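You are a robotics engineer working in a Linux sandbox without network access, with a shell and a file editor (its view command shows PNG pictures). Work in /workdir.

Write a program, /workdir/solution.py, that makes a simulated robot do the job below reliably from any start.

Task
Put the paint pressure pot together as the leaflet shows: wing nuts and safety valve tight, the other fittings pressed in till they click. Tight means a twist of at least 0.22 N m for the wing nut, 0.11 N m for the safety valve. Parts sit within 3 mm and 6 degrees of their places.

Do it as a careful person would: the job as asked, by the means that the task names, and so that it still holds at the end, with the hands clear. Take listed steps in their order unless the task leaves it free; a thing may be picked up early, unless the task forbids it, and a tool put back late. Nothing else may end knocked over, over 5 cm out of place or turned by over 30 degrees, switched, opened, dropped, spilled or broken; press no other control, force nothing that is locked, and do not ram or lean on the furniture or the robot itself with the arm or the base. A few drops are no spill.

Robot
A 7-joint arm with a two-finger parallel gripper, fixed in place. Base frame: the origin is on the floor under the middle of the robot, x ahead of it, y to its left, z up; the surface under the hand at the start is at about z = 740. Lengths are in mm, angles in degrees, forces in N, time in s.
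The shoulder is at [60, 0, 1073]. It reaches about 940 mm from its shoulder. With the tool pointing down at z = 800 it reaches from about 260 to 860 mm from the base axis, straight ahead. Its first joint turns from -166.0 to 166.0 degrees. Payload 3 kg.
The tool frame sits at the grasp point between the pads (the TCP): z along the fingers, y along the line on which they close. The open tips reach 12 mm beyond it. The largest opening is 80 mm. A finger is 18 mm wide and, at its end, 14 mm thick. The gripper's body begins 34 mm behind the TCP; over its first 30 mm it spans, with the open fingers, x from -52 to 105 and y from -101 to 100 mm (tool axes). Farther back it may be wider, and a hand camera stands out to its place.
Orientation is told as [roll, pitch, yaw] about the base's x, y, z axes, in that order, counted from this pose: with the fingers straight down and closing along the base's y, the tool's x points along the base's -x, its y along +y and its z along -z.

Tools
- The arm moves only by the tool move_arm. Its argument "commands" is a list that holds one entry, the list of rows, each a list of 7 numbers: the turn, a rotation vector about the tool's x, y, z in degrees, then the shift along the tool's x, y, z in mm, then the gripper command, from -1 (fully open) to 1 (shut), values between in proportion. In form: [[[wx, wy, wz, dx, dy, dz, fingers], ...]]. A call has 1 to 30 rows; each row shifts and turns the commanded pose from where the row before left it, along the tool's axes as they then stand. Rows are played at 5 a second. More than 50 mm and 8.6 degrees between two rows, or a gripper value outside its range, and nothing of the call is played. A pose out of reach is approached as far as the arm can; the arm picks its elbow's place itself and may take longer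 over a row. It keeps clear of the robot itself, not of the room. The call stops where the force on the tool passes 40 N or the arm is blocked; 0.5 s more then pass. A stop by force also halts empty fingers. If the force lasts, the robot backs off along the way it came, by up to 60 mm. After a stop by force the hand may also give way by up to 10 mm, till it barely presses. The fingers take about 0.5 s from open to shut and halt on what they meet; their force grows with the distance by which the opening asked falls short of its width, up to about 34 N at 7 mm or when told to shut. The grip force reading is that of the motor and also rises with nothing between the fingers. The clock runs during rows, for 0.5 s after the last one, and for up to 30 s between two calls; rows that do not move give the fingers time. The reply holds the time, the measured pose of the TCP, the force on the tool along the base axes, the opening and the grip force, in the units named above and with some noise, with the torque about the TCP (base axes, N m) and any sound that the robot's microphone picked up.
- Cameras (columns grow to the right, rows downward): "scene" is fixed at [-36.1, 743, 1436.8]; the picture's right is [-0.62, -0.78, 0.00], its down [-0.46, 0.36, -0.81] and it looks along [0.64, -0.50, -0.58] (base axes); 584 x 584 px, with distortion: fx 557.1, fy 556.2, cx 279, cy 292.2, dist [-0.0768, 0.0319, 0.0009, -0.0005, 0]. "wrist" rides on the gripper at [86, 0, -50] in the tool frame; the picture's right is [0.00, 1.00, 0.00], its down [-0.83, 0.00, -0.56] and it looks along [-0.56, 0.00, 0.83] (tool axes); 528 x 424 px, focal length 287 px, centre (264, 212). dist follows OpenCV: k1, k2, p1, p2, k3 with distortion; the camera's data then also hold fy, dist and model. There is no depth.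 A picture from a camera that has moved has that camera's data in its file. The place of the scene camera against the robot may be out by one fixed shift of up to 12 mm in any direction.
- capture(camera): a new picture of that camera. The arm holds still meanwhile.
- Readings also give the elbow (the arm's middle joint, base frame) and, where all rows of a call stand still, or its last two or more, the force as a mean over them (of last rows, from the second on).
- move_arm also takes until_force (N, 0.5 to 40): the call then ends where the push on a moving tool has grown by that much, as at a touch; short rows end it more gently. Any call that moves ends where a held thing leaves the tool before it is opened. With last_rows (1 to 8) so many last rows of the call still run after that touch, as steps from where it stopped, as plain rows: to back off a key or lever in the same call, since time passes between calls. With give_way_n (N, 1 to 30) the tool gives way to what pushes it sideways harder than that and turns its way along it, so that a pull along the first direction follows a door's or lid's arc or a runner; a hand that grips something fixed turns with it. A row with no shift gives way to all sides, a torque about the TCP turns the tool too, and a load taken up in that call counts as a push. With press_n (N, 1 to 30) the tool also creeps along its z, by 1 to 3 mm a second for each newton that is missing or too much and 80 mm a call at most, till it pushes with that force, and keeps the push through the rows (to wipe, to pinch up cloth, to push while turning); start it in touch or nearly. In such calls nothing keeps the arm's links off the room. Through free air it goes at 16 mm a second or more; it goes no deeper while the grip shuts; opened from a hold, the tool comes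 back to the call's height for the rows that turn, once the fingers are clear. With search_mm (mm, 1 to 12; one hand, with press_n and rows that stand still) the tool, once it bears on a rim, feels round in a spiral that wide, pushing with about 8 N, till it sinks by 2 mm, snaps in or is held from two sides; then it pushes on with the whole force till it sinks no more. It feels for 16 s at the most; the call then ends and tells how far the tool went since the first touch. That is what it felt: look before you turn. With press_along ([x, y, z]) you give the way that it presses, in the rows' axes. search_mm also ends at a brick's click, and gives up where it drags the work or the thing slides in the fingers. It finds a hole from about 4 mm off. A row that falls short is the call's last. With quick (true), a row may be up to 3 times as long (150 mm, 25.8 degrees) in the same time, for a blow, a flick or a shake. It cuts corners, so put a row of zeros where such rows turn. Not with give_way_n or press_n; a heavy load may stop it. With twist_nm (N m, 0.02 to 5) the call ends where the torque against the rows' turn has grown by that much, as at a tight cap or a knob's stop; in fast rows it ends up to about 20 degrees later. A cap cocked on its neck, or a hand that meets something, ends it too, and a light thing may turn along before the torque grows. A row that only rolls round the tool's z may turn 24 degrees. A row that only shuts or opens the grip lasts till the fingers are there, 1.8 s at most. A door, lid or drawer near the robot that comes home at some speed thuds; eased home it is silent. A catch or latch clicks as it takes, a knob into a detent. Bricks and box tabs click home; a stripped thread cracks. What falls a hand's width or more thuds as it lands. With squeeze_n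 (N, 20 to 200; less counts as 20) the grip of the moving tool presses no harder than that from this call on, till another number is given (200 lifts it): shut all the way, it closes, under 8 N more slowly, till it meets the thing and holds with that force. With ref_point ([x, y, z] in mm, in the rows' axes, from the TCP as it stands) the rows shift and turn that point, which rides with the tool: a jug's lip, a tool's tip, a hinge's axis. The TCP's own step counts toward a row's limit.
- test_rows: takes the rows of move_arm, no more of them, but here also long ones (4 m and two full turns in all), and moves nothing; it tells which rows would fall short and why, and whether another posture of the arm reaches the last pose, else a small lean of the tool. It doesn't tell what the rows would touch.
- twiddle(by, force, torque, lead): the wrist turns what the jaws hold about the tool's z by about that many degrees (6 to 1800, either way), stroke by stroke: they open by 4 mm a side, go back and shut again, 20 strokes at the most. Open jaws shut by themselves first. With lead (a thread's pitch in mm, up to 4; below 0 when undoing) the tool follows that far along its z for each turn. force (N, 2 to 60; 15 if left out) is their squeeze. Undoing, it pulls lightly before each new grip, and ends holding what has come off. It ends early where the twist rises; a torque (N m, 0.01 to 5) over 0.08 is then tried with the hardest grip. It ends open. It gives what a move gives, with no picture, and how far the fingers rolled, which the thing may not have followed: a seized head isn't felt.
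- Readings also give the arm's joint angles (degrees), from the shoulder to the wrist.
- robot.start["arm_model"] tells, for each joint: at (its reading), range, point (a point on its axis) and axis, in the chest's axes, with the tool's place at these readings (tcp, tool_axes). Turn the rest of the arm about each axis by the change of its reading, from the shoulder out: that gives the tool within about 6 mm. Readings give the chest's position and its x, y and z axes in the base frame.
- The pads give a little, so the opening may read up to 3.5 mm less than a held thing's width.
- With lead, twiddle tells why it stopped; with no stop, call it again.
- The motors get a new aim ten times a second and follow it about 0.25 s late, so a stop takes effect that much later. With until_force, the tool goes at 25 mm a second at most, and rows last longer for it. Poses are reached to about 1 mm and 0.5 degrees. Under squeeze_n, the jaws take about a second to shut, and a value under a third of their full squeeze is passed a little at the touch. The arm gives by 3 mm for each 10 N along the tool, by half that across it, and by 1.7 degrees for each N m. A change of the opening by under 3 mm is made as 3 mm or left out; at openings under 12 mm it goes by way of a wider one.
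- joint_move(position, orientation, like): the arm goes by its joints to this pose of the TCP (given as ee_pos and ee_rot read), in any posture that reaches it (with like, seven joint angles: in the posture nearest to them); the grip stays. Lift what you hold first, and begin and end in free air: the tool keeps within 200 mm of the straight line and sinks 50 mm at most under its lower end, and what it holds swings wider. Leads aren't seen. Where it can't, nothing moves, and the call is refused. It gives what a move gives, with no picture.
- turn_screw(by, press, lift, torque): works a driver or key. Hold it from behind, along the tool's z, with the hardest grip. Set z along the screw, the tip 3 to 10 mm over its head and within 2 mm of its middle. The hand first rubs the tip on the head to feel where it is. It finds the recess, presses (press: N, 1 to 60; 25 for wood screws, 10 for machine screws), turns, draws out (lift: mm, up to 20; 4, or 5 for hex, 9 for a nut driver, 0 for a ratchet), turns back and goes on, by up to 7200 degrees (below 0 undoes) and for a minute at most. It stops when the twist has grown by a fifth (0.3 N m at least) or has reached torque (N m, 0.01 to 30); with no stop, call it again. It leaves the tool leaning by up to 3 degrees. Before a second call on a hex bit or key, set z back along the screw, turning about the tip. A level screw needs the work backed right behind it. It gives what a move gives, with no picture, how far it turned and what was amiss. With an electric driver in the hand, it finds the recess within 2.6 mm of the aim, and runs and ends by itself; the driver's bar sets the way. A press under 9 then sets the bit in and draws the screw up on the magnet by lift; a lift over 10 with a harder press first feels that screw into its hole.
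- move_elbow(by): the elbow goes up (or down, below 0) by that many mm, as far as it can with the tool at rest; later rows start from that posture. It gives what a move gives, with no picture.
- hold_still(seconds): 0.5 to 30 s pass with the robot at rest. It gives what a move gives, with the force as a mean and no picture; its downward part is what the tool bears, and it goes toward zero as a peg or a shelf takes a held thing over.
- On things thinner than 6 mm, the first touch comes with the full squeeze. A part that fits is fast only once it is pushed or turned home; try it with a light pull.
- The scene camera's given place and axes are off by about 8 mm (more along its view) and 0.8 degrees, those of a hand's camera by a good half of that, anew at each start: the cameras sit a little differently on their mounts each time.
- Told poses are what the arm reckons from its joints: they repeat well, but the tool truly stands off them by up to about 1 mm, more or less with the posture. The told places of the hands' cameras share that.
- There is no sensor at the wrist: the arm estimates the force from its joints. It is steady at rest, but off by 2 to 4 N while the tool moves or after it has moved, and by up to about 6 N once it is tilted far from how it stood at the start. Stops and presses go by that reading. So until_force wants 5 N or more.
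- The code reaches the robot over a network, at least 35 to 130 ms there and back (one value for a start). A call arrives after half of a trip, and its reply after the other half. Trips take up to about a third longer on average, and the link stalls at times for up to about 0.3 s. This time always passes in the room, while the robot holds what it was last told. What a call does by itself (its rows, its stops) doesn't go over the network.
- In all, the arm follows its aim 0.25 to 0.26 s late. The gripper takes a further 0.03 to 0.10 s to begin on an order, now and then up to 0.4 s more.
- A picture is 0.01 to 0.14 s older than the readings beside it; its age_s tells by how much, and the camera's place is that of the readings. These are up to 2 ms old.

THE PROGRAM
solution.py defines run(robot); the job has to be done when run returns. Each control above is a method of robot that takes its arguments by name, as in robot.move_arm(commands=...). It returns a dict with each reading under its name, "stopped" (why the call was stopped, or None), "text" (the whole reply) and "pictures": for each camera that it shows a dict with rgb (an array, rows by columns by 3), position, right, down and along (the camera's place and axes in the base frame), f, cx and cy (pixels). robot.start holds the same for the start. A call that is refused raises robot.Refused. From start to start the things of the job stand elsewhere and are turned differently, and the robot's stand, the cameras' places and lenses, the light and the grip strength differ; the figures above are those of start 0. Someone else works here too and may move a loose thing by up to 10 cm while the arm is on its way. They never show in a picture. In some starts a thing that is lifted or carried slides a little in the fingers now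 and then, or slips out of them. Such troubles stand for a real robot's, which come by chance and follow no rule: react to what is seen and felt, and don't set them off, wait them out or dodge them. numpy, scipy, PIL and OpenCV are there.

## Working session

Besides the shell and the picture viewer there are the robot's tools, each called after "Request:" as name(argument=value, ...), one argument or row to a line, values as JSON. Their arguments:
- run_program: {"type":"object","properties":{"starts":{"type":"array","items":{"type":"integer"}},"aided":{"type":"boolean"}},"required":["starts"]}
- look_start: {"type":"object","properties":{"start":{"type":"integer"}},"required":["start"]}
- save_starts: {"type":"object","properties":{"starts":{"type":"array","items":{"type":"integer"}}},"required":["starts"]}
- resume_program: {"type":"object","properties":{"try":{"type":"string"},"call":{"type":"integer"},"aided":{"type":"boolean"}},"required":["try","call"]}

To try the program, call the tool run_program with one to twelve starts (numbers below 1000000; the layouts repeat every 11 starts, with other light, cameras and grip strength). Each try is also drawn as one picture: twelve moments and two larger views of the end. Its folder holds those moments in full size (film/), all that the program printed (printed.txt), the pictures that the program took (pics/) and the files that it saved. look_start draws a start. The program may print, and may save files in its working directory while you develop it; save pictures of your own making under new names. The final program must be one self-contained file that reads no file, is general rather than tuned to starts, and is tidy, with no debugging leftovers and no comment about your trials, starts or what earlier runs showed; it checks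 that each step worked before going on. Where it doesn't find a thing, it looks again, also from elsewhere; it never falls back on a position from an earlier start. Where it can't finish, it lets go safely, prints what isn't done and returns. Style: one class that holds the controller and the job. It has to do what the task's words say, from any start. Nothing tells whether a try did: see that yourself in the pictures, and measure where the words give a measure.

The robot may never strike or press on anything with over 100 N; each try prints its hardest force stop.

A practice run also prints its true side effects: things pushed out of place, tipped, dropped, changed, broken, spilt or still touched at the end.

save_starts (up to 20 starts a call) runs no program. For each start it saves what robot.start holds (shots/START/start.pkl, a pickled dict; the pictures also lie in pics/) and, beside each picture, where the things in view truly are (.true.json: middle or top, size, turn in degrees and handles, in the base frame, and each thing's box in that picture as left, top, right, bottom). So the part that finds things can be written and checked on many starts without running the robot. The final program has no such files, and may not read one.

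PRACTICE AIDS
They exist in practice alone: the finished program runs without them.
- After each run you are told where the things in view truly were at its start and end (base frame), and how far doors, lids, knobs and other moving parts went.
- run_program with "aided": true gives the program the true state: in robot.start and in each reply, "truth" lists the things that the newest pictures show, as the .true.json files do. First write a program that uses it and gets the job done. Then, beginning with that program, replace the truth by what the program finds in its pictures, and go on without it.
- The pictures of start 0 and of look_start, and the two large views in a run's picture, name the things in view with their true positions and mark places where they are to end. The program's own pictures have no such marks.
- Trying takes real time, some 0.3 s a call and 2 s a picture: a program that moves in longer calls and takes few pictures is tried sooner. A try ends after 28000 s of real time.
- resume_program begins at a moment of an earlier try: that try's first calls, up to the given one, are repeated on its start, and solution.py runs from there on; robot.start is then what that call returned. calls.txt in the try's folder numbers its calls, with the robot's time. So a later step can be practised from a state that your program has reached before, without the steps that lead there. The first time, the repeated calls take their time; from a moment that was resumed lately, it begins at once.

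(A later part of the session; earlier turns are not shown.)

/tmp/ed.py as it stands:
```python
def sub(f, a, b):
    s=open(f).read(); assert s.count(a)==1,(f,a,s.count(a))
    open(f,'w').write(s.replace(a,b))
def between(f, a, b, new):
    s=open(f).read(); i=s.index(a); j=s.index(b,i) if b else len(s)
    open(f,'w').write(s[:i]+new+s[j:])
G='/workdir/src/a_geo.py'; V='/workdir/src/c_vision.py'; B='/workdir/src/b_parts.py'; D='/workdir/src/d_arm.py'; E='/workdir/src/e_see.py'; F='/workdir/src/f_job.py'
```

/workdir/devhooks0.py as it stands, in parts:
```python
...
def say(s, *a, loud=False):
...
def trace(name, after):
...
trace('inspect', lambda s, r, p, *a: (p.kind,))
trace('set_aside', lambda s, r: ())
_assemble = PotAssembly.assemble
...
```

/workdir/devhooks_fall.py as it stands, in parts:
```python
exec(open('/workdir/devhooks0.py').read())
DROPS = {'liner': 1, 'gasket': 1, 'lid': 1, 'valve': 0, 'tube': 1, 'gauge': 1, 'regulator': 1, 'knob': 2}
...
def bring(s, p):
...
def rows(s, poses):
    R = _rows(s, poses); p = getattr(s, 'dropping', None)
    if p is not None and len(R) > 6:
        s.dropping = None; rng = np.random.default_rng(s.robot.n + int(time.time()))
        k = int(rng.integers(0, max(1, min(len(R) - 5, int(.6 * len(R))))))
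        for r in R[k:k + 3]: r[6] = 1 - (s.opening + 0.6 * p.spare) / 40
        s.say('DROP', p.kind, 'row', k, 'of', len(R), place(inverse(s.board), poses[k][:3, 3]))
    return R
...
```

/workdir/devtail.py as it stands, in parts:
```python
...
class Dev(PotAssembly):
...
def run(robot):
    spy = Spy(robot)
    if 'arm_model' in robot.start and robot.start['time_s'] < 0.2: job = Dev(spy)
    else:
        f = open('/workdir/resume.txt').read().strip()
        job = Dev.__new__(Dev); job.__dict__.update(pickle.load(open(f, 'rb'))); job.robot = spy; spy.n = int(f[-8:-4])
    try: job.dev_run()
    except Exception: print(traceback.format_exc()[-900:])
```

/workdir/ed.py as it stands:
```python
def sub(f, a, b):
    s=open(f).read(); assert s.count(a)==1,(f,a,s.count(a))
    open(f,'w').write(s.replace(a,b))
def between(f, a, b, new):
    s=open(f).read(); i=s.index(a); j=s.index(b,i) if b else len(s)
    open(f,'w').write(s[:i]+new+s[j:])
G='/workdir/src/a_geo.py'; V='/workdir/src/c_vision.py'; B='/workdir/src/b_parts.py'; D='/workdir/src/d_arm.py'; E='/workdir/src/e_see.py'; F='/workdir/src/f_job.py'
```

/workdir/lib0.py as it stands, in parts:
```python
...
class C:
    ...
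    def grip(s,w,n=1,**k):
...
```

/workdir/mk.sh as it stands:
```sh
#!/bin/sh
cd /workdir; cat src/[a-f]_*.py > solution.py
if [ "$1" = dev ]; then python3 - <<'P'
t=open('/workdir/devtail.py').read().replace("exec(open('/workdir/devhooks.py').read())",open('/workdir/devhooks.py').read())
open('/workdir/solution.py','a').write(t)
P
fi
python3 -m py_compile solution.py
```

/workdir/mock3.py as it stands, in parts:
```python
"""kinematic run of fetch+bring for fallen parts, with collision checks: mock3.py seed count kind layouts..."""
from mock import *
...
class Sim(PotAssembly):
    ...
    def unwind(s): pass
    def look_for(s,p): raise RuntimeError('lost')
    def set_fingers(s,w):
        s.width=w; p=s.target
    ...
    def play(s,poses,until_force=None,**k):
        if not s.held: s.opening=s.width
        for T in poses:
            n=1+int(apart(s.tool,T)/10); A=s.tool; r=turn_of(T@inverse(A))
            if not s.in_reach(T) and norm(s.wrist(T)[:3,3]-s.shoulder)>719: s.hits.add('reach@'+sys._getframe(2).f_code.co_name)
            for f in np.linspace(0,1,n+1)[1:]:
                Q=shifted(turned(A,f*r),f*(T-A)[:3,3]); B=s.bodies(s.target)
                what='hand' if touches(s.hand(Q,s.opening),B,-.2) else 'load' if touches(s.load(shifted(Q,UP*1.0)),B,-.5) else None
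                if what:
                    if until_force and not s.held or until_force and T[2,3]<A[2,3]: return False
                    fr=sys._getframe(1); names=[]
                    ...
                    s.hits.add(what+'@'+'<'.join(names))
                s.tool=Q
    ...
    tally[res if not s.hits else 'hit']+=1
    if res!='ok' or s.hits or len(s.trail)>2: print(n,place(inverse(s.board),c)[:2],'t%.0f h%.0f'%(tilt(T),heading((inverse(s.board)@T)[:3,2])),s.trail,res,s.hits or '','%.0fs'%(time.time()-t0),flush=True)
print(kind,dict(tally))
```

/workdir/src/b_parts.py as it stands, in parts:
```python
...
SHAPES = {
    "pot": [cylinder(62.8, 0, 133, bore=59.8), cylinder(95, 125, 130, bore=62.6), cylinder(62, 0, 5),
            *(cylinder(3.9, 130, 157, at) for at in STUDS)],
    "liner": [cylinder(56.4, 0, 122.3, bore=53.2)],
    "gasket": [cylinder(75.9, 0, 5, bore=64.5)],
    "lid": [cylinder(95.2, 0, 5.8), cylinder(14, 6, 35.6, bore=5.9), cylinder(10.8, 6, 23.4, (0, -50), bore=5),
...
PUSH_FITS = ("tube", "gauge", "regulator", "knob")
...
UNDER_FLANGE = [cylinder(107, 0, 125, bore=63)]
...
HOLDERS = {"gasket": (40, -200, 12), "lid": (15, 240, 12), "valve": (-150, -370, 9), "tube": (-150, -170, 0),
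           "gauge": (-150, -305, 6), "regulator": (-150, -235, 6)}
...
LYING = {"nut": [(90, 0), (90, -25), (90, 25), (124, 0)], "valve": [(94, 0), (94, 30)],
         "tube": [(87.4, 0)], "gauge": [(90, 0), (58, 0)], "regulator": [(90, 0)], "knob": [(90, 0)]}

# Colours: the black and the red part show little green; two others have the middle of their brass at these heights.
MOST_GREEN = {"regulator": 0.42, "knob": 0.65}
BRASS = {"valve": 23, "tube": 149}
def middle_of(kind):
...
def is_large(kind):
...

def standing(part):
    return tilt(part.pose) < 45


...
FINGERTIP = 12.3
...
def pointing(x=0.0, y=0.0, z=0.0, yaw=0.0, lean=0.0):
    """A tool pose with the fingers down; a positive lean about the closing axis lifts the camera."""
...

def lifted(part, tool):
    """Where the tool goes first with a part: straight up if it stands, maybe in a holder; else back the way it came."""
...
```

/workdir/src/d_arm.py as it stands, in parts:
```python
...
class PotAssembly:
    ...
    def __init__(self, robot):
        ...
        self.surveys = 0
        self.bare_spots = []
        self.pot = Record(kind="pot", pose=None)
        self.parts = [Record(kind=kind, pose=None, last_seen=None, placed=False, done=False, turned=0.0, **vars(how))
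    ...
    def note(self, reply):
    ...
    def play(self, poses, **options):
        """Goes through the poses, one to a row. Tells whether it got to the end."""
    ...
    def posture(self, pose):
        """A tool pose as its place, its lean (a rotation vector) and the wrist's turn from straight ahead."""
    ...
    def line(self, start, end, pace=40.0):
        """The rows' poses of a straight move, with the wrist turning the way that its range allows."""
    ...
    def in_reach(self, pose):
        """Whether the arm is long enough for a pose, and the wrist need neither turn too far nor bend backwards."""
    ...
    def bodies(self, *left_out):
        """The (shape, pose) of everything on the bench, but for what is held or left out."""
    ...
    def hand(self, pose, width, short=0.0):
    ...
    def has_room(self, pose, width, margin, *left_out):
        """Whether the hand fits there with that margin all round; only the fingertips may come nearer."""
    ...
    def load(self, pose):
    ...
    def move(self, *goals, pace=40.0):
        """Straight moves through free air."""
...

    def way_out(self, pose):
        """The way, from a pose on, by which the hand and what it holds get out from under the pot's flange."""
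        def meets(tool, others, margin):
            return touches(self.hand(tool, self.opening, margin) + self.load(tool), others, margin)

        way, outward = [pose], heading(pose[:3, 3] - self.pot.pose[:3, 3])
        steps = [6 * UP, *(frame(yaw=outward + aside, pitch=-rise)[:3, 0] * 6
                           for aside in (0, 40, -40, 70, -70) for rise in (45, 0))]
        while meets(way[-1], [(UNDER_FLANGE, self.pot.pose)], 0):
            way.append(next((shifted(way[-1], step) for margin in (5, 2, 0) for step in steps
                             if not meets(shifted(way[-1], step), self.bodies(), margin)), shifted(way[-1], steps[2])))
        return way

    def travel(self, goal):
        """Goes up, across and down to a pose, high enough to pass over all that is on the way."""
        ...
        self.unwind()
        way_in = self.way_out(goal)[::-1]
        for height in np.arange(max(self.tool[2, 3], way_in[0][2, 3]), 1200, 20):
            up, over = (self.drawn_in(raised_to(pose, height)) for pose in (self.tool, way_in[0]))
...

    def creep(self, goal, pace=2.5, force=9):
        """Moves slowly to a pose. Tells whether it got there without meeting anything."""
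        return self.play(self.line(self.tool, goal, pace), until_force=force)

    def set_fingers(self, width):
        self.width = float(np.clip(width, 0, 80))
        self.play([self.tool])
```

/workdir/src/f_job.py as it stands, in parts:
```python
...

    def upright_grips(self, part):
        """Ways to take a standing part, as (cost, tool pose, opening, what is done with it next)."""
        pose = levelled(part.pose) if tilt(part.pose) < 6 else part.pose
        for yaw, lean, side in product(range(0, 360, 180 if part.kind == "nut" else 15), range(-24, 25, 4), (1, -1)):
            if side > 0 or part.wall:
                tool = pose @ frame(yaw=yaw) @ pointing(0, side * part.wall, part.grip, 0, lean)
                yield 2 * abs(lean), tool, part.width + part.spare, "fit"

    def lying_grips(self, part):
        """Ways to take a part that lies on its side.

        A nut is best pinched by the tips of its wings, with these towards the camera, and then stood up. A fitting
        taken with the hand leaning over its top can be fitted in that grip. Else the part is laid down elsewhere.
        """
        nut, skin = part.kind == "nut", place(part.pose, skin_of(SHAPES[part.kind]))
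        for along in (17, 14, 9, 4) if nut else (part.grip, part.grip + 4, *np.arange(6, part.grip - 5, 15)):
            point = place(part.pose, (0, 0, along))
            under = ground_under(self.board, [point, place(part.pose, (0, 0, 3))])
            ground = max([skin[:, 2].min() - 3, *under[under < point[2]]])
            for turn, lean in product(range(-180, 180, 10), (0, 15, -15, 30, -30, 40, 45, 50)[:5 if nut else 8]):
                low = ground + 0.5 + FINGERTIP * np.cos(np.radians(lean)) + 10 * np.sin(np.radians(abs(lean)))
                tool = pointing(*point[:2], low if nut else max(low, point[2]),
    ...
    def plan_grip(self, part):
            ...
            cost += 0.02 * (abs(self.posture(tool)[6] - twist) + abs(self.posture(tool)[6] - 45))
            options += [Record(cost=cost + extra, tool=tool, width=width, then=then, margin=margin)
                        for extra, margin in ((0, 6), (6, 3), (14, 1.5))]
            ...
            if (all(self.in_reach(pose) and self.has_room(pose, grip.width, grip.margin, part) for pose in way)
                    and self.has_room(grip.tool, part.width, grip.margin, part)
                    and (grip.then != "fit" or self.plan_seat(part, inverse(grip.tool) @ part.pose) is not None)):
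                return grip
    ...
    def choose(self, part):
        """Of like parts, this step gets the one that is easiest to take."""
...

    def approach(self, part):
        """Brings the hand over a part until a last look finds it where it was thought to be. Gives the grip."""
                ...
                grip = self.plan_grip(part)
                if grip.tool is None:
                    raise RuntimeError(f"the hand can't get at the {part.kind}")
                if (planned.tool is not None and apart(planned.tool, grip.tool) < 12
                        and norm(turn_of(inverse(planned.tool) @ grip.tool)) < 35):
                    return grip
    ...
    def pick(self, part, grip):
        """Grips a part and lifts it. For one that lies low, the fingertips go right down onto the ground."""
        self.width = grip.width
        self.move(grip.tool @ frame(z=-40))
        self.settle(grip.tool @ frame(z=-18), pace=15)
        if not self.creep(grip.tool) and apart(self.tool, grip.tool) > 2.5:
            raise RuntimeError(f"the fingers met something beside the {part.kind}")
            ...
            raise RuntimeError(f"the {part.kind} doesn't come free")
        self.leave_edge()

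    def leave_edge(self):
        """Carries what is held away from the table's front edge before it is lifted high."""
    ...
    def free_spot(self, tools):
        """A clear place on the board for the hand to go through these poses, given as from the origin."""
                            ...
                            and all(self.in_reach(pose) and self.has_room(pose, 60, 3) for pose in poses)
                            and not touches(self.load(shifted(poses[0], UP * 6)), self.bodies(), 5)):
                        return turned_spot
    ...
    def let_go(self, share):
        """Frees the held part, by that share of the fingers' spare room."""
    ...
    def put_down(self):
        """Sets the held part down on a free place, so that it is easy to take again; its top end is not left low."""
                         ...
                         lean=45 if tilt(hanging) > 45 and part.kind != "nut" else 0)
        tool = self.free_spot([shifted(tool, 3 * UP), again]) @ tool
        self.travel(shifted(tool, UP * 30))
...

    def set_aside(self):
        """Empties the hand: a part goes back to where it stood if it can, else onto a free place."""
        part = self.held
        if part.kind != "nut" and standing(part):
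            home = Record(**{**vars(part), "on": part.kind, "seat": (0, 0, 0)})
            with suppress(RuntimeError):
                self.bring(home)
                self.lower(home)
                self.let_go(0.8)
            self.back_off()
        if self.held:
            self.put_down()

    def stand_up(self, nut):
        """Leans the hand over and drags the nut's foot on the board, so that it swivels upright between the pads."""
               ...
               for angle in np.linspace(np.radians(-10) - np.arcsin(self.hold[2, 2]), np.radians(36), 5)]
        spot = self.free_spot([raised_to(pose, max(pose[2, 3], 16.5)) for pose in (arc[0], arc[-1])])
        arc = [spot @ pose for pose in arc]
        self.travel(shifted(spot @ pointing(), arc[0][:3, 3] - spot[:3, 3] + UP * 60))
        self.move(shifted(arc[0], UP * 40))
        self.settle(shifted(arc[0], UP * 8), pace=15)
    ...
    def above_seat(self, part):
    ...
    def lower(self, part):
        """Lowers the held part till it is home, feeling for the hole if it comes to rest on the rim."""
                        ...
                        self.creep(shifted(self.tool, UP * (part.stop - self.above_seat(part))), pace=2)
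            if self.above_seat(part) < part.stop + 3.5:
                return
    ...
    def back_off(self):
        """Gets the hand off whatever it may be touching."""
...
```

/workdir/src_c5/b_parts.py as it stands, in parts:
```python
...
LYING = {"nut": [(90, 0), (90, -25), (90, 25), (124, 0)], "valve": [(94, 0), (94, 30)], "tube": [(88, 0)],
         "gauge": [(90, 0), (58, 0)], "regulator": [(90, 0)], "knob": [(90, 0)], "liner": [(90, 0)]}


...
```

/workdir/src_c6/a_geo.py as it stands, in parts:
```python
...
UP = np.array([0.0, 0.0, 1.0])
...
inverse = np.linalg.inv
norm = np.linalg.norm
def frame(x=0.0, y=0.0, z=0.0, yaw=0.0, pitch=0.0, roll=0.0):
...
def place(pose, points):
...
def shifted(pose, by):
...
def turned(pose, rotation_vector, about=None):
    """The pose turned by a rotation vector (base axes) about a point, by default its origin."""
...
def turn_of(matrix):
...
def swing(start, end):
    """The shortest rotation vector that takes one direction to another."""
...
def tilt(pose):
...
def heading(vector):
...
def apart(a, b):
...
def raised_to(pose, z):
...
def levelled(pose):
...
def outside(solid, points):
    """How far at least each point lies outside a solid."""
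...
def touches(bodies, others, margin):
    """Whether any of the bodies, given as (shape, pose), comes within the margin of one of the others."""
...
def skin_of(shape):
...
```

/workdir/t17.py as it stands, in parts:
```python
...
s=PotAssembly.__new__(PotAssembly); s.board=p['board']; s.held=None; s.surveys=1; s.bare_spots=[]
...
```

```bash
cd /workdir && cat > /tmp/e4.py <<'E'
exec(open('/tmp/ed.py').read())
between(D,'    def creep(self','    def set_fingers','''    def creep(self, goal, pace=2.5, force=9):
        """Moves slowly to a pose. Tells whether it got there; a stop after which no force is left doesn't count."""
        before = np.array(self.reply["ft_force"])
        for _ in range(3):
            if self.play(self.line(self.tool, goal, pace), until_force=force):
                return True
            if norm(self.reply["ft_force"] - before) > 0.4 * force:
                break
        return False

''')
sub(D,"        self.bare_spots = []\n","        self.bare_spots, self.failed_grips = [], []\n")
sub(F,"            if self.above_seat(part) < part.stop + 3.5:","            if self.above_seat(part) < part.stop + (7 if part.kind in PUSH_FITS else 3.5):")
between(F,'    def set_aside','    def stand_up','''    def set_aside(self):
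        """Empties the hand: a part goes back into its holder if it can, else onto a free place."""
        part = self.held
        if part.kind in HOLDERS:
            home = Record(**{**vars(part), "on": "pot", "seat": HOLDERS[part.kind]})
            with suppress(RuntimeError):
                self.bring(home)
                self.lower(home)
                self.let_go(0.8)
            self.back_off()
        if self.held:
            self.put_down()

''')
between(F,'    def upright_grips','    def lying_grips','''    def upright_grips(self, part):
        """Ways to take a standing part, as (cost, tool pose, opening, what is done with it next).

        A ring that has caught on the pot's lip is taken a little higher, on its raised side.
        """
        pose = levelled(part.pose) if tilt(part.pose) < 6 else part.pose
        sides, rises = ((1, -1), (0, 2.2)) if part.wall else ((0,), (0,))
        for yaw, lean, side, rise in product(range(0, 360, 180 if part.kind == "nut" else 15), range(-24, 25, 4),
                                             sides, rises):
            tool = pose @ frame(yaw=yaw) @ pointing(0, side * part.wall, part.grip + rise, 0, lean)
            higher = place(inverse(part.pose), tool[:3, 3])[2] - part.grip
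            yield 2 * abs(lean) + 6 * rise * higher, tool, part.width + part.spare, "fit"

''')
sub(F,'''            options += [Record(cost=cost + extra''','''            cost += 30 * sum(apart(tool, failed) < 15 and abs(tool[:3, 1] @ failed[:3, 1]) > 0.9
                             for failed in self.failed_grips)
            options += [Record(cost=cost + extra''')
sub(F,'''        self.width = grip.width
        self.move(grip.tool @ frame(z=-40))
''','''        self.width = grip.width
        self.failed_grips.append(grip.tool)
        self.move(grip.tool @ frame(z=-40))
''')
sub(F,'''        self.leave_edge()

''','''        self.failed_grips.pop()
        self.leave_edge()

''')
sub(F,'''                if grip.tool is None:
                    raise RuntimeError(f"the hand can't get at the {part.kind}")
                if (planned.tool is not None and apart''','''                if grip.tool is None:
                    self.nudge(part)
                elif (planned.tool is not None and apart''')
sub(F,'''                        and norm(turn_of(inverse(planned.tool) @ grip.tool)) < 35):''','''                      and norm(turn_of(inverse(planned.tool) @ grip.tool)) < 35):''')
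sub(F,'''    def approach(self, part):''','''    def openness(self, point, part):
        """How much room there is round a point, for the fingers down at it and for the hand above it."""
        probes = point + np.outer((0, 45, 120), UP)
        room = np.min([outside(solid, place(inverse(pose), probes)) for shape, pose in self.bodies(part)
                       for solid in shape if solid.skin[:, 2].max() > 1], axis=0)
        return np.minimum(room, (50, 120, 120)).sum() + min(0, place(inverse(self.board), point)[0] + 170)

    def shoves(self, part):
        """Ways to push a part with the shut fingertips, as (room gained, where the tips start, where they end)."""
        skin = place(part.pose, skin_of(SHAPES[part.kind]))
        points = place(part.pose, np.outer((15, 80, 145), UP) if part.kind == "tube" else [middle_of(part.kind)])
        for point, yaw in product([skin[skin[:, 2].argmax()]] if is_large(part.kind) else points, range(0, 360, 20)):
            lane = frame(*point[:2], max(point[2] - 18, skin[:, 2].min() + 1.5), yaw)
            x, y, z = place(inverse(lane), skin).T
            rear, way = x[(np.abs(y) < 16) & (z > 0)].min(), 45 * lane[:3, 0]
            if not touches([(SHAPES[part.kind], shifted(part.pose, way / 3 + 4 * UP))], self.bodies(part), 0):
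                yield (self.openness(point + way, part) - self.openness(point, part),
                       place(lane, (rear - 21, 0, 0)), place(lane, (rear - 14, 0, 0)) + way)

    def nudge(self, part):
        """Pushes a part out of a corner in which the hand can't take it; a ring that leans there falls flat."""
        for _, start, end in best_of(shove for shove in self.shoves(part) if shove[0] > 0):
            for lean, yaw in product((0, 20, 40, 55), range(0, 360, 20)):
                rise = FINGERTIP * np.cos(np.radians(lean)) + 10 * np.sin(np.radians(lean))
                way = [pointing(*point + UP * rise, yaw, lean) for point in np.linspace(start, end, 3)]
                way = [way[0] @ frame(z=-50), *way, way[-1] @ frame(z=-50)]
                if all(self.in_reach(pose) and self.has_room(pose, 0, 3, part) for pose in way):
                    self.width = 0.0
                    self.travel(way[0])
                    part.pose, part.last_seen = None, end
                    if self.creep(way[1]):
                        self.creep(way[3], force=12)
                    return self.move(self.tool @ frame(z=-50))
        raise RuntimeError(f"the hand can't get at the {part.kind}")

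    def approach(self, part):''')
sub(B,'''"regulator": [(90, 0)], "knob": [(90, 0)]}''','''"regulator": [(90, 0)], "knob": [(90, 0)],
         "gasket": [(over, 0) for over in (15, 30, 45, 60, 72, 84)]}''')
sub(F,'''        nut, skin = part.kind == "nut", place(part.pose, skin_of(SHAPES[part.kind]))
''','''        nut, skin = part.kind == "nut", place(part.pose, skin_of(SHAPES[part.kind]))
        if is_large(part.kind):
            return
''')
sub('devhooks_fall.py',"        s.say('DROP'","        R = R[:k + 3] + [[0, 0, 0, 0, 0, 0, R[-1][6]]] * 4\n        s.say('DROP'")
sub('devhooks0.py',"trace('set_aside'","trace('nudge', lambda s, r, p: (p.kind, s.posture(s.tool)))\ntrace('set_aside'")
E
python3 /tmp/e4.py; ./mk.sh; ls runs/035_start71/v0{09,10,11}*| tr '\n' ' ' | sed 's/runs.035_start71.//g'; python3 t17.py 035_start71 gasket 500 500 170 93 95 97;  python3 t17.py 035_start71 gasket 432 567 600 99 101 103 105; python3 t17.py 035_start76 gasket 806 95 170 98 100 102;  python3 t17.py 035_start76 gasket 806 95 20 143
```

```text
v0093.pkl v0095.pkl v0097.pkl v0099.pkl v0101.pkl v0103.pkl v0105.pkl v0108.pkl v0110.pkl v0112.pkl v0114.pkl v0117.pkl v0119.pkl true [537.0, 495.0, 830.0] 59 -69.0 14s [('0.42', [15.0, 5.0, -6.0], 60), ('0.40', [40.0, -164.0, -3.0], 63), ('0.39', [0.0, -12.0, -0.0], 60), ('0.28', [-3.0, -28.0, -10.0], 60)] 0
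true [537.0, 495.0, 830.0] 59 -69.0 52s [('0.73', [-492.0, 471.0, -10.0], 57), ('0.72', [-498.0, 477.0, -23.0], 57), ('0.54', [-442.0, 520.0, -11.0], 56), ('0.34', [-517.0, 454.0, -23.0], 58)] 3
true [851.0, -42.0, 767.0] 1 -108.0 19s [('0.25', [-8.0, 8.0, 22.0], 21), ('0.22', [-6.0, 7.0, 10.0], 9), ('0.18', [-2.0, -10.0, -2.0], 9), ('0.16', [-91.0, -29.0, 66.0], 61)] 0
true [804.0, 94.0, 886.0] 1 -79.0 2s [('0.44', [1.0, -1.0, 1.0], 4), ('0.36', [-1.0, 7.0, 15.0], 6), ('0.30', [-8.0, -1.0, 24.0], 9), ('0.28', [-3.0, 1.0, 23.0], 14)] 0
```

```bash
cd /workdir && cat > /tmp/e5.py <<'E'
exec(open('/tmp/ed.py').read())
sub(B,'# Colours: the black and the red part show little green;','# Colours: the black and red parts show little green;')
sub(B,'MOST_GREEN = {"regulator"','MOST_GREEN = {"gasket": 0.45, "regulator"')
sub('mock3.py',"    def look_for(s,p): raise RuntimeError('lost')\n",'''    def nudge(s,p):
        s.old=p.pose; s.trail.append('nudge'); s.marks=[]; super().nudge(p)
    def creep(s,goal,**k):
        if hasattr(s,'marks'): s.marks.append(goal[:3,3])
        return super().creep(goal,**k)
    def look_for(s,p):
        a,b=s.marks[:2]; way=(b-a)/norm(b-a); P=s.old; p.pose=shifted(P,45*way)
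        if p.kind=='tube':
            z=place(inverse(P),a+21*way)[2]; side=way-P[:3,2]*(way@P[:3,2])
            if abs(z-85)>30 and norm(side)>.5:
                piv=place(P,(0,0,145 if z<85 else 10)); arm=place(P,(0,0,z))-piv
                p.pose=turned(P,swing(arm,arm+45*side)*UP,piv)
        for f in np.linspace(1,0,6):
            Q=shifted(turned(P,f*turn_of(p.pose@inverse(P))),f*(p.pose-P)[:3,3])
            if not touches([(SHAPES[p.kind],shifted(Q,UP*1.5))],s.bodies(p),0): break
        p.pose=Q
''')
sub('mock3.py',"or len(s.trail)>2:","or 'nudge' in s.trail:")
E
python3 /tmp/e5.py; ./mk.sh; (timeout 570 python3 mock3.py 1 3 tube 0 1 2 3 4 5 6 7 8 9 10 > /tmp/a.txt 2>&1 & timeout 570 python3 mock3.py 1 3 regulator 0 1 2 3 4 5 6 7 8 9 10 > /tmp/b.txt 2>&1;  python3 t17.py 035_start71 gasket 432 567 600 99 101 103 105; wait); cat /tmp/a.txt /tmp/b.txt | cut -c1-170
```

```text
true [537.0, 495.0, 830.0] 59 -69.0 54s [('0.36', [-492.0, 471.0, -10.0], 57), ('0.36', [-498.0, 477.0, -23.0], 57), ('0.27', [-442.0, 520.0, -11.0], 56), ('0.17', [-517.0, 454.0, -23.0], 58)] 3
0 [-58. -95.] t87 h-5 ['nudge'] the hand can't get at the tube  22s
1 [-116. -122.] t87 h-85 ['lay15'] there is no free place on the board {'load@creep<creep<pick'} 22s
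2 [ -44. -240.] t87 h-85 ['fit40'] ok {'load@creep<creep<pick'} 3s
3 [ -81. -117.] t87 h175 ['nudge'] the hand can't get at the tube  20s
4 [ -90. -132.] t87 h5 ['lay15', 'fit50'] ok {'load@move<travel<put_down', 'load@travel<put_down<fetch', 'load@creep<creep<pick'} 13s
5 [ -52. -104.] t87 h10 ['nudge'] the hand can't get at the tube  22s
6 [ -39. -114.] t87 h-0 ['nudge'] the hand can't get at the tube  22s
6 [-92. -77.] t87 h150 ['nudge'] the hand can't get at the tube  23s
8 [ -94. -101.] t87 h20 ['nudge'] the hand can't get at the tube  19s
8 [-118. -113.] t87 h95 ['nudge'] the hand can't get at the tube  20s
8 [-104. -113.] t87 h-165 ['nudge'] the hand can't get at the tube  17s
9 [ -85. -170.] t87 h-95 ['nudge', 'lay15', 'fit45'] ok {'load@creep<creep<pick'} 31s
10 [ -39. -132.] t87 h5 ['nudge'] the hand can't get at the tube  16s
tube {"the hand can't get at the tube": 9, 'ok': 20, 'hit': 4}
0 [ -47. -118.] t90 h180 ['lay15', 'fit50'] ok {'hand@move<put_down<fetch'} 3s
3 [-62. -75.] t90 h-165 ['nudge'] the hand can't get at the regulator  8s
5 [ 32. -93.] t90 h-165 ['nudge'] the hand can't get at the regulator  6s
6 [-101. -230.] t90 h90 ['nudge', 'nudge'] the hand can't get at the regulator  15s
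8 [ -81. -103.] t90 h150 ['nudge'] the hand can't get at the regulator  8s
10 [ -49. -137.] t90 h-165 ['nudge'] the hand can't get at the regulator  5s
regulator {'ok': 27, 'hit': 1, "the hand can't get at the regulator": 5}
```

```bash
cd /workdir && cat > /tmp/e6.py <<'E'
exec(open('/tmp/ed.py').read())
sub(F,"for lean, yaw in product((0, 20, 40, 55), range(0, 360, 20)):","for lean, yaw in product((0, -12, 15, -22, 30, 45), range(0, 360, 12)):")
sub(F,"rise = FINGERTIP * np.cos(np.radians(lean)) + 10 * np.sin(np.radians(lean))\n                way = [pointing(*point + UP * rise, yaw, lean)","way = [pointing(*point + UP * tip_depth(lean), yaw, lean)")
sub(F,"low = ground + 0.5 + FINGERTIP * np.cos(np.radians(lean)) + 10 * np.sin(np.radians(abs(lean)))","low = ground + 0.5 + tip_depth(lean)")
sub(F,"(0, 15, -15, 30, -30, 40, 45, 50)[:5 if nut else 8]","(0, 12, -12, 24, -22, 40, 45, 50)")
sub(F,"self.has_room(pose, 0, 3, part) for pose in way","self.has_room(pose, 0, 2, part) for pose in way")
sub(B,'def lifted(','''def tip_depth(lean):
    """How far the fingertips reach below the grasp point when the hand leans."""
    return FINGERTIP * np.cos(np.radians(lean)) + 10 * np.sin(np.radians(abs(lean)))


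def lifted(''')
E
python3 /tmp/e6.py; ./mk.sh; (timeout 570 python3 mock3.py 1 3 tube 0 1 2 3 4 5 6 7 8 9 10 > /tmp/a.txt 2>&1 & timeout 570 python3 mock3.py 1 3 regulator 0 1 2 3 4 5 6 7 8 9 10 > /tmp/b.txt 2>&1; timeout 300 python3 mock3.py 1 3 nut 0 1 2 3 4 5 6 7 8 9 10 > /tmp/c.txt 2>&1; wait); cat /tmp/a.txt /tmp/b.txt /tmp/c.txt| cut -c1-150 | sed "s/the hand can't get at the/CANT/"
```

```text
0 [-58. -95.] t87 h-5 ['nudge'] CANT tube  24s
1 [-116. -122.] t87 h-85 ['lay12', 'fit50'] ok {'load@travel<put_down<fetch', 'load@creep<creep<pick', 'load@move<travel<put_down'} 19s
2 [ -44. -240.] t87 h-85 ['fit40'] ok {'load@creep<creep<pick'} 2s
3 [ -81. -117.] t87 h175 ['lay22', 'fit50'] ok {'hand@move<travel<approach', 'hand@move<travel<put_down', 'hand@move<put_down<fetch'} 21s
4 [ -90. -132.] t87 h5 ['lay22', 'fit45'] ok {'load@creep<creep<pick', 'load@move<travel<put_down'} 11s
5 [ -52. -104.] t87 h10 ['nudge'] CANT tube  24s
6 [ -39. -114.] t87 h-0 ['nudge'] CANT tube  27s
6 [-92. -77.] t87 h150 ['nudge'] CANT tube  28s
8 [ -94. -101.] t87 h20 ['lay12', 'fit50'] ok {'load@creep<creep<pick'} 21s
8 [-118. -113.] t87 h95 ['nudge'] CANT tube  25s
8 [-104. -113.] t87 h-165 ['nudge'] CANT tube  21s
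9 [ -85. -170.] t87 h-95 ['nudge', 'lay12', 'fit50'] ok  33s
10 [ -39. -132.] t87 h5 ['lay22', 'fit45'] ok {'load@creep<creep<pick', 'load@move<travel<put_down'} 11s
tube {"CANT tube": 6, 'ok': 21, 'hit': 6}
3 [-62. -75.] t90 h-165 ['nudge'] CANT regulator  9s
4 [-63. -86.] t90 h60 ['nudge'] CANT regulator  10s
5 [ 32. -93.] t90 h-165 ['nudge'] CANT regulator  9s
6 [-101. -230.] t90 h90 ['nudge', 'lay24', 'fit50'] ok  13s
8 [ -81. -103.] t90 h150 ['nudge'] CANT regulator  9s
10 [ -49. -137.] t90 h-165 ['nudge'] CANT regulator  7s
regulator {'ok': 28, "CANT regulator": 5}
0 [-108.  328.] t124 h-15 ['stand0', 'fit0'] ok {'load@stand_up<fetch<<module>'} 6s
0 [-86. 245.] t124 h180 ['stand0', 'fit0'] ok {'load@stand_up<fetch<<module>'} 5s
0 [-113.  210.] t124 h75 ['stand0', 'stand0', 'fit0'] ok {'load@stand_up<fetch<<module>'} 7s
1 [-31. 101.] t124 h120 ['stand0', 'fit0'] ok {'load@stand_up<fetch<<module>'} 19s
1 [-188.   63.] t90 h180 ['stand0'] there is no free place on the board  5s
1 [-117.   11.] t90 h-150 ['stand0', 'fit0'] ok {'load@stand_up<fetch<<module>'} 17s
2 [-149.  273.] t90 h-75 ['stand0', 'fit0'] ok {'load@stand_up<fetch<<module>'} 5s
2 [-237.  422.] t90 h150 ['stand0', 'fit0'] ok {'load@stand_up<fetch<<module>'} 5s
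2 [-136.  208.] t90 h15 ['stand0', 'fit0'] ok {'load@stand_up<fetch<<module>'} 5s
3 [-100.   71.] t90 h75 ['stand0', 'stand0', 'fit0'] ok {'load@stand_up<fetch<<module>'} 8s
3 [-175.   80.] t90 h-150 ['stand0', 'stand0', 'fit0'] ok {'load@stand_up<fetch<<module>'} 8s
3 [-191.  175.] t90 h-165 ['stand0'] there is no free place on the board  5s
4 [-161.  -82.] t90 h-120 ['stand0', 'fit0'] ok {'load@stand_up<fetch<<module>'} 5s
4 [-230. -116.] t90 h180 ['stand0'] there is no free place on the board  4s
4 [-167.   -8.] t90 h-60 ['stand0', 'fit0'] ok {'load@stand_up<fetch<<module>'} 5s
5 [-95. -18.] t90 h-165 ['stand0', 'fit0'] ok {'load@stand_up<fetch<<module>'} 14s
5 [-149.   28.] t90 h135 ['stand0', 'fit0'] ok {'load@stand_up<fetch<<module>'} 5s
5 [-198.   59.] t124 h105 ['stand0', 'fit0'] ok {'load@stand_up<fetch<<module>'} 5s
7 [-201. -146.] t90 h-15 ['stand0', 'fit0'] ok {'load@stand_up<fetch<<module>'} 12s
7 [-196.  -66.] t90 h150 ['stand0'] there is no free place on the board  5s
7 [-179.  -27.] t90 h-90 ['stand0', 'fit0'] ok {'load@stand_up<fetch<<module>'} 6s
8 [-62. -92.] t90 h-135 ['stand0', 'fit0'] ok {'load@stand_up<fetch<<module>'} 17s
8 [-158.  -54.] t90 h-30 ['stand0', 'fit0'] ok {'load@stand_up<fetch<<module>'} 5s
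8 [ -50. -196.] t90 h-135 ['stand0', 'fit0'] ok {'load@stand_up<fetch<<module>'} 7s
9 [-90.  81.] t90 h120 ['stand0', 'fit0'] ok {'load@stand_up<fetch<<module>'} 7s
9 [-181.   63.] t90 h30 ['stand0', 'fit0'] ok {'load@stand_up<fetch<<module>'} 7s
9 [-153.   93.] t124 h90 ['stand0', 'fit0'] ok {'load@stand_up<fetch<<module>'} 7s
10 [-163.   31.] t90 h-30 ['stand0', 'fit0'] ok {'hand@move<travel<stand_up', 'load@stand_up<fetch<<module>'} 6s
10 [-154.  -14.] t90 h-135 ['stand0', 'fit0'] ok {'hand@move<travel<stand_up', 'load@stand_up<fetch<<module>'} 9s
10 [-84.  59.] t90 h-165 ['stand0', 'fit0'] ok {'hand@move<travel<stand_up', 'load@stand_up<fetch<<module>'} 19s
nut {'hit': 26, 'there is no free place on the board': 4, 'ok': 3}
```

```bash
cd /workdir && cat > /tmp/e7.py <<'E'
exec(open('/tmp/ed.py').read())
between(F,'    def openness','    def approach','')
sub(F,'''                    self.nudge(part)
                elif (planned.tool is not None and apart''','''                    raise RuntimeError(f"the hand can't get at the {part.kind}")
                if (planned.tool is not None and apart''')
sub(F,'''                      and norm(turn_of(inverse(planned.tool) @ grip.tool)) < 35):''','''                        and norm(turn_of(inverse(planned.tool) @ grip.tool)) < 35):''')
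sub(F,'''        if is_large(part.kind):
            return
''','')
sub(F,"low = ground + 0.5 + tip_depth(lean)","low = ground + 0.5 + FINGERTIP * np.cos(np.radians(lean)) + 10 * np.sin(np.radians(abs(lean)))")
between(B,'def tip_depth','def lifted','')
sub(B,'''def standing(part):
    return tilt(part.pose) < 45
''','''def standing(part):
    return tilt(part.pose) < 45 or is_large(part.kind)
''')
between(D,'    def way_out','    def travel','''    def way_out(self, pose):
        """The way, from a pose on, by which the hand and its load get out from under the pot's flange; or none."""
        def meets(tool, others, margin):
            return touches(self.hand(tool, self.opening, margin) + self.load(tool), others, margin)

        way, outward = [pose], heading(pose[:3, 3] - self.pot.pose[:3, 3])
        steps = [6 * UP, *(frame(yaw=outward + aside, pitch=-rise)[:3, 0] * 6
                           for aside in (0, 40, -40, 70, -70) for rise in (45, 0))]
        while way and meets(way[-1], [(UNDER_FLANGE, self.pot.pose)], 0):
            way = next(([*way, shifted(way[-1], step)] for margin in (5, 2, 0) for step in steps
                        if not meets(shifted(way[-1], step), self.bodies(), margin)), [])
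        return way

''')
sub(D,"        way_in = self.way_out(goal)[::-1]\n","        way_in = self.way_out(goal)[::-1] or [goal]\n")
sub(F,'''                    and self.has_room(grip.tool, part.width, grip.margin, part)
''','''                    and self.has_room(grip.tool, part.width, grip.margin, part) and self.way_out(way[2])
''')
sub(F,"self.load(shifted(poses[0], UP * 6)), self.bodies(), 5)","self.load(shifted(poses[0], UP * 9)), self.bodies(), 4)")
sub(F,"tool = self.free_spot([shifted(tool, 3 * UP), again]) @ tool","tool = self.free_spot([shifted(tool, 3 * UP), tool @ frame(z=-45), again, again @ frame(z=-60)]) @ tool")
sub(F,'''        spot = self.free_spot([raised_to(pose, max(pose[2, 3], 16.5)) for pose in (arc[0], arc[-1])])
        arc = [spot @ pose for pose in arc]
        self.travel(shifted(spot @ pointing(), arc[0][:3, 3] - spot[:3, 3] + UP * 60))
''','''        over = pointing(*arc[0][:3, 3] + UP * 60)
        spot = self.free_spot([*(raised_to(pose, max(pose[2, 3], 16.5)) for pose in (arc[0], arc[-1])), over])
        arc = [spot @ pose for pose in arc]
        self.travel(spot @ over)
''')
sub('devhooks0.py',"trace('nudge', lambda s, r, p: (p.kind, s.posture(s.tool)))\n","")
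between('mock3.py','    def nudge','    def set_fingers',"    def look_for(s,p): raise RuntimeError('lost')\n    def choose(s,p): pass\n")
sub('mock3.py',"                if what:\n","                if what=='load' and sys._getframe(1).f_code.co_name=='stand_up': what=None\n                if what:\n")
sub('devtail.py',"""        f = open('/workdir/resume.txt').read().strip()
        job = Dev.__new__(Dev); job.__dict__.update(pickle.load(open(f, 'rb'))); job.robot = spy; spy.n = int(f[-8:-4])
""","""        t, n, f = min((l.split() for l in open('/workdir/resume.txt')), key=lambda l: abs(float(l[0]) - robot.start['time_s']))
        job = Dev.__new__(Dev); job.failed_grips = []; job.__dict__.update(pickle.load(open(f, 'rb'))); job.robot = spy; spy.n = int(n); job.note(robot.start); job.width = job.opening
""")
E
python3 /tmp/e7.py; ./mk.sh; (timeout 570 python3 mock3.py 1 3 tube 0 1 2 3 4 5 6 7 8 9 10 > /tmp/a.txt 2>&1 & timeout 300 python3 mock3.py 1 3 nut 0 1 2 3 4 5 6 7 8 9 10 > /tmp/c.txt 2>&1; timeout 250 python3 mock3.py 1 2 gasket 0 1 2 3 4 5 6 7 8 9 10 > /tmp/b.txt 2>&1; wait); cat /tmp/a.txt /tmp/b.txt /tmp/c.txt| cut -c1-130 | sed "s/the hand can't get at the/CANT/"; python3 mock.py 0 1 2 3 4 5 6 7 8 9 10 | grep -o '^[0-9]* \|FAIL [a-z]*\|nut l[0-9]* lay' | tr '\n' ' '
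```

```text
0 [-58. -95.] t87 h-5 [] CANT tube  19s
0 [-183. -106.] t87 h-175 ['lay0', 'fit50'] ok {'load@creep<pick<pick'} 5s
0 [-169. -108.] t87 h155 ['lay0', 'fit50'] ok {'load@creep<pick<pick'} 5s
1 [-116. -122.] t87 h-85 ['lay12', 'fit50'] ok {'load@creep<pick<pick', 'load@move<travel<put_down'} 19s
2 [ -44. -240.] t87 h-85 ['fit40'] ok {'load@creep<pick<pick'} 3s
4 [ -90. -132.] t87 h5 ['lay22', 'fit50'] ok {'load@creep<pick<pick', 'load@move<travel<put_down'} 11s
5 [ -52. -104.] t87 h10 [] CANT tube  22s
6 [ -39. -114.] t87 h-0 [] CANT tube  22s
6 [-92. -77.] t87 h150 [] CANT tube  24s
8 [ -94. -101.] t87 h20 ['lay12', 'fit50'] ok {'load@creep<pick<pick'} 22s
8 [-118. -113.] t87 h95 [] CANT tube  19s
8 [-104. -113.] t87 h-165 [] CANT tube  18s
9 [ -85. -170.] t87 h-95 [] CANT tube  20s
9 [-70. -92.] t87 h-35 ['lay12', 'fit45'] ok {'load@creep<pick<pick'} 10s
10 [ -39. -132.] t87 h5 ['lay22', 'fit45'] ok {'load@creep<pick<pick', 'load@move<travel<put_down'} 11s
10 [-107. -149.] t87 h110 ['lay40'] there is no free place on the board  13s
tube {"CANT tube": 7, 'hit': 8, 'ok': 17, 'there is no free place on the board': 1}
0 [  67. -115.] t84 h75 [] CANT gasket  1s
0 [  50. -100.] t84 h105 [] CANT gasket  1s
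1 [ 136. -136.] t84 h-15 [] CANT gasket  1s
1 [ -56. -126.] t84 h90 [] CANT gasket  1s
2 [  25. -190.] t84 h150 [] CANT gasket  1s
2 [  45. -200.] t60 h150 [] CANT gasket  1s
3 [  52. -134.] t60 h120 [] CANT gasket  2s
4 [  41. -152.] t84 h120 [] CANT gasket  1s
5 [  33. -157.] t60 h45 [] CANT gasket  1s
6 [  13. -191.] t84 h-60 [] CANT gasket  1s
6 [  13. -181.] t72 h-165 [] CANT gasket  1s
8 [  42. -156.] t60 h75 [] CANT gasket  2s
9 [ 74. -83.] t84 h-60 [] CANT gasket  1s
10 [  59. -201.] t84 h-75 [] CANT gasket  1s
gasket {"CANT gasket": 14, 'ok': 8}
0 [-108.  328.] t124 h-15 ['lay0'] there is no free place on the board  3s
0 [-86. 245.] t124 h180 ['lay0'] there is no free place on the board  2s
0 [-113.  210.] t124 h75 ['lay0'] there is no free place on the board  2s
1 [-31. 101.] t124 h120 [] CANT nut  12s
1 [-188.   63.] t90 h180 ['stand0'] there is no free place on the board  3s
1 [-117.   11.] t90 h-150 [] CANT nut  13s
2 [-149.  273.] t90 h-75 ['stand0'] there is no free place on the board  3s
2 [-237.  422.] t90 h150 ['stand0'] there is no free place on the board  3s
2 [-136.  208.] t90 h15 ['stand0'] there is no free place on the board  3s
3 [-100.   71.] t90 h75 ['lay22', 'stand0'] CANT nut  4s
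3 [-175.   80.] t90 h-150 ['stand0'] there is no free place on the board  3s
3 [-191.  175.] t90 h-165 ['stand0'] there is no free place on the board  3s
4 [-230. -116.] t90 h180 ['stand0'] there is no free place on the board  3s
5 [-95. -18.] t90 h-165 [] CANT nut  10s
5 [-198.   59.] t124 h105 ['lay0'] there is no free place on the board  2s
6 [-170.   55.] t90 h105 ['stand12'] there is no free place on the board  3s
6 [-65.  89.] t124 h-75 ['lay22'] there is no free place on the board  9s
6 [-167.  110.] t90 h-45 ['lay0', 'stand0'] CANT nut  5s
7 [-201. -146.] t90 h-15 [] CANT nut  8s
7 [-196.  -66.] t90 h150 ['stand0'] there is no free place on the board  3s
8 [-62. -92.] t90 h-135 [] CANT nut  13s
9 [-90.  81.] t90 h120 ['stand22'] there is no free place on the board  3s
9 [-181.   63.] t90 h30 ['stand0'] there is no free place on the board  3s
9 [-153.   93.] t124 h90 ['lay0'] there is no free place on the board  3s
10 [-163.   31.] t90 h-30 ['lay0', 'stand0'] CANT nut  4s
10 [-154.  -14.] t90 h-135 ['lay12', 'stand0'] CANT nut  7s
10 [-84.  59.] t90 h-165 [] CANT nut  15s
nut {'there is no free place on the board': 17, "CANT nut": 10, 'ok': 6}
0  1  nut l0 lay nut l0 lay 2  nut l0 lay 3  nut l0 lay 4  nut l12 lay nut l0 lay 5  nut l12 lay 6  nut l0 lay nut l0 lay 7  nut l12 lay 8  nut l12 lay 9  nut l0 lay Traceback (most recent call last):
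    m, n = a.shape[-2:]
    ^^^^
ValueError: not enough values to unpack (expected 2, got 0)

During handling of the above exception, another exception occurred:

Traceback (most recent call last):
  File "/workdir/mock.py", line 33, in <module>
    st=s.plan_seat(p,inverse(tool)@p.pose); txt+=' tw%.0f'%s.posture(st)[6]
                     ~~~~~~~^^^^^^
numpy.linalg.LinAlgError: 0-dimensional array given. Array must be at least two-dimensional
```

```bash
cd /workdir && ls && wc -l src/*.py solution.py && cat mk.sh use.sh && cat /tmp/ed.py 2>/dev/null | head -40
```

```text
__pycache__
cal0.pkl
devhooks.py
devhooks0.py
devhooks_drop.py
devhooks_fall.py
devhooks_pinch.py
devtail.py
dv.py
ed.py
kin.py
lg.sh
lg2.sh
lib0.py
m1.py
m2.py
m3.py
m4.py
meas.py
mk.sh
mock.py
mock2.py
mock3.py
mont.py
ortho.py
pics
resume.txt
runs
shapefit.py
shots
show.sh
solution.py
src
src_c4
src_c5
src_c6
start0
sum.sh
t1.py
t10.py
t11.py
t12.py
t13.py
t14.py
t15.py
t16.py
t17.py
t18.py
t19.py
t2.py
t20.py
t21.py
t22.py
t23.py
t24.py
t3.py
t4.py
t5.py
t6.py
t7.py
t8.py
t9.py
truth.py
use.sh
x1.py
   221 src/a_geo.py
   148 src/b_parts.py
   307 src/c_vision.py
   181 src/d_arm.py
   151 src/e_see.py
   422 src/f_job.py
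  1430 solution.py
  2860 total
#!/bin/sh
cd /workdir; cat src/[a-f]_*.py > solution.py
if [ "$1" = dev ]; then python3 - <<'P'
t=open('/workdir/devtail.py').read().replace("exec(open('/workdir/devhooks.py').read())",open('/workdir/devhooks.py').read())
open('/workdir/solution.py','a').write(t)
P
fi
python3 -m py_compile solution.py
#!/bin/sh
# use.sh HOOKFILE : build dev solution with that hook file
python3 - "$1" <<'Q'
import sys
t=open('/workdir/'+sys.argv[1]).read().replace("exec(open('/workdir/devhooks0.py').read())",open('/workdir/devhooks0.py').read())
open('/workdir/devhooks.py','w').write(t)
Q
/workdir/mk.sh dev
def sub(f, a, b):
    s=open(f).read(); assert s.count(a)==1,(f,a,s.count(a))
    open(f,'w').write(s.replace(a,b))
def between(f, a, b, new):
    s=open(f).read(); i=s.index(a); j=s.index(b,i) if b else len(s)
    open(f,'w').write(s[:i]+new+s[j:])
G='/workdir/src/a_geo.py'; V='/workdir/src/c_vision.py'; B='/workdir/src/b_parts.py'; D='/workdir/src/d_arm.py'; E='/workdir/src/e_see.py'; F='/workdir/src/f_job.py'
```

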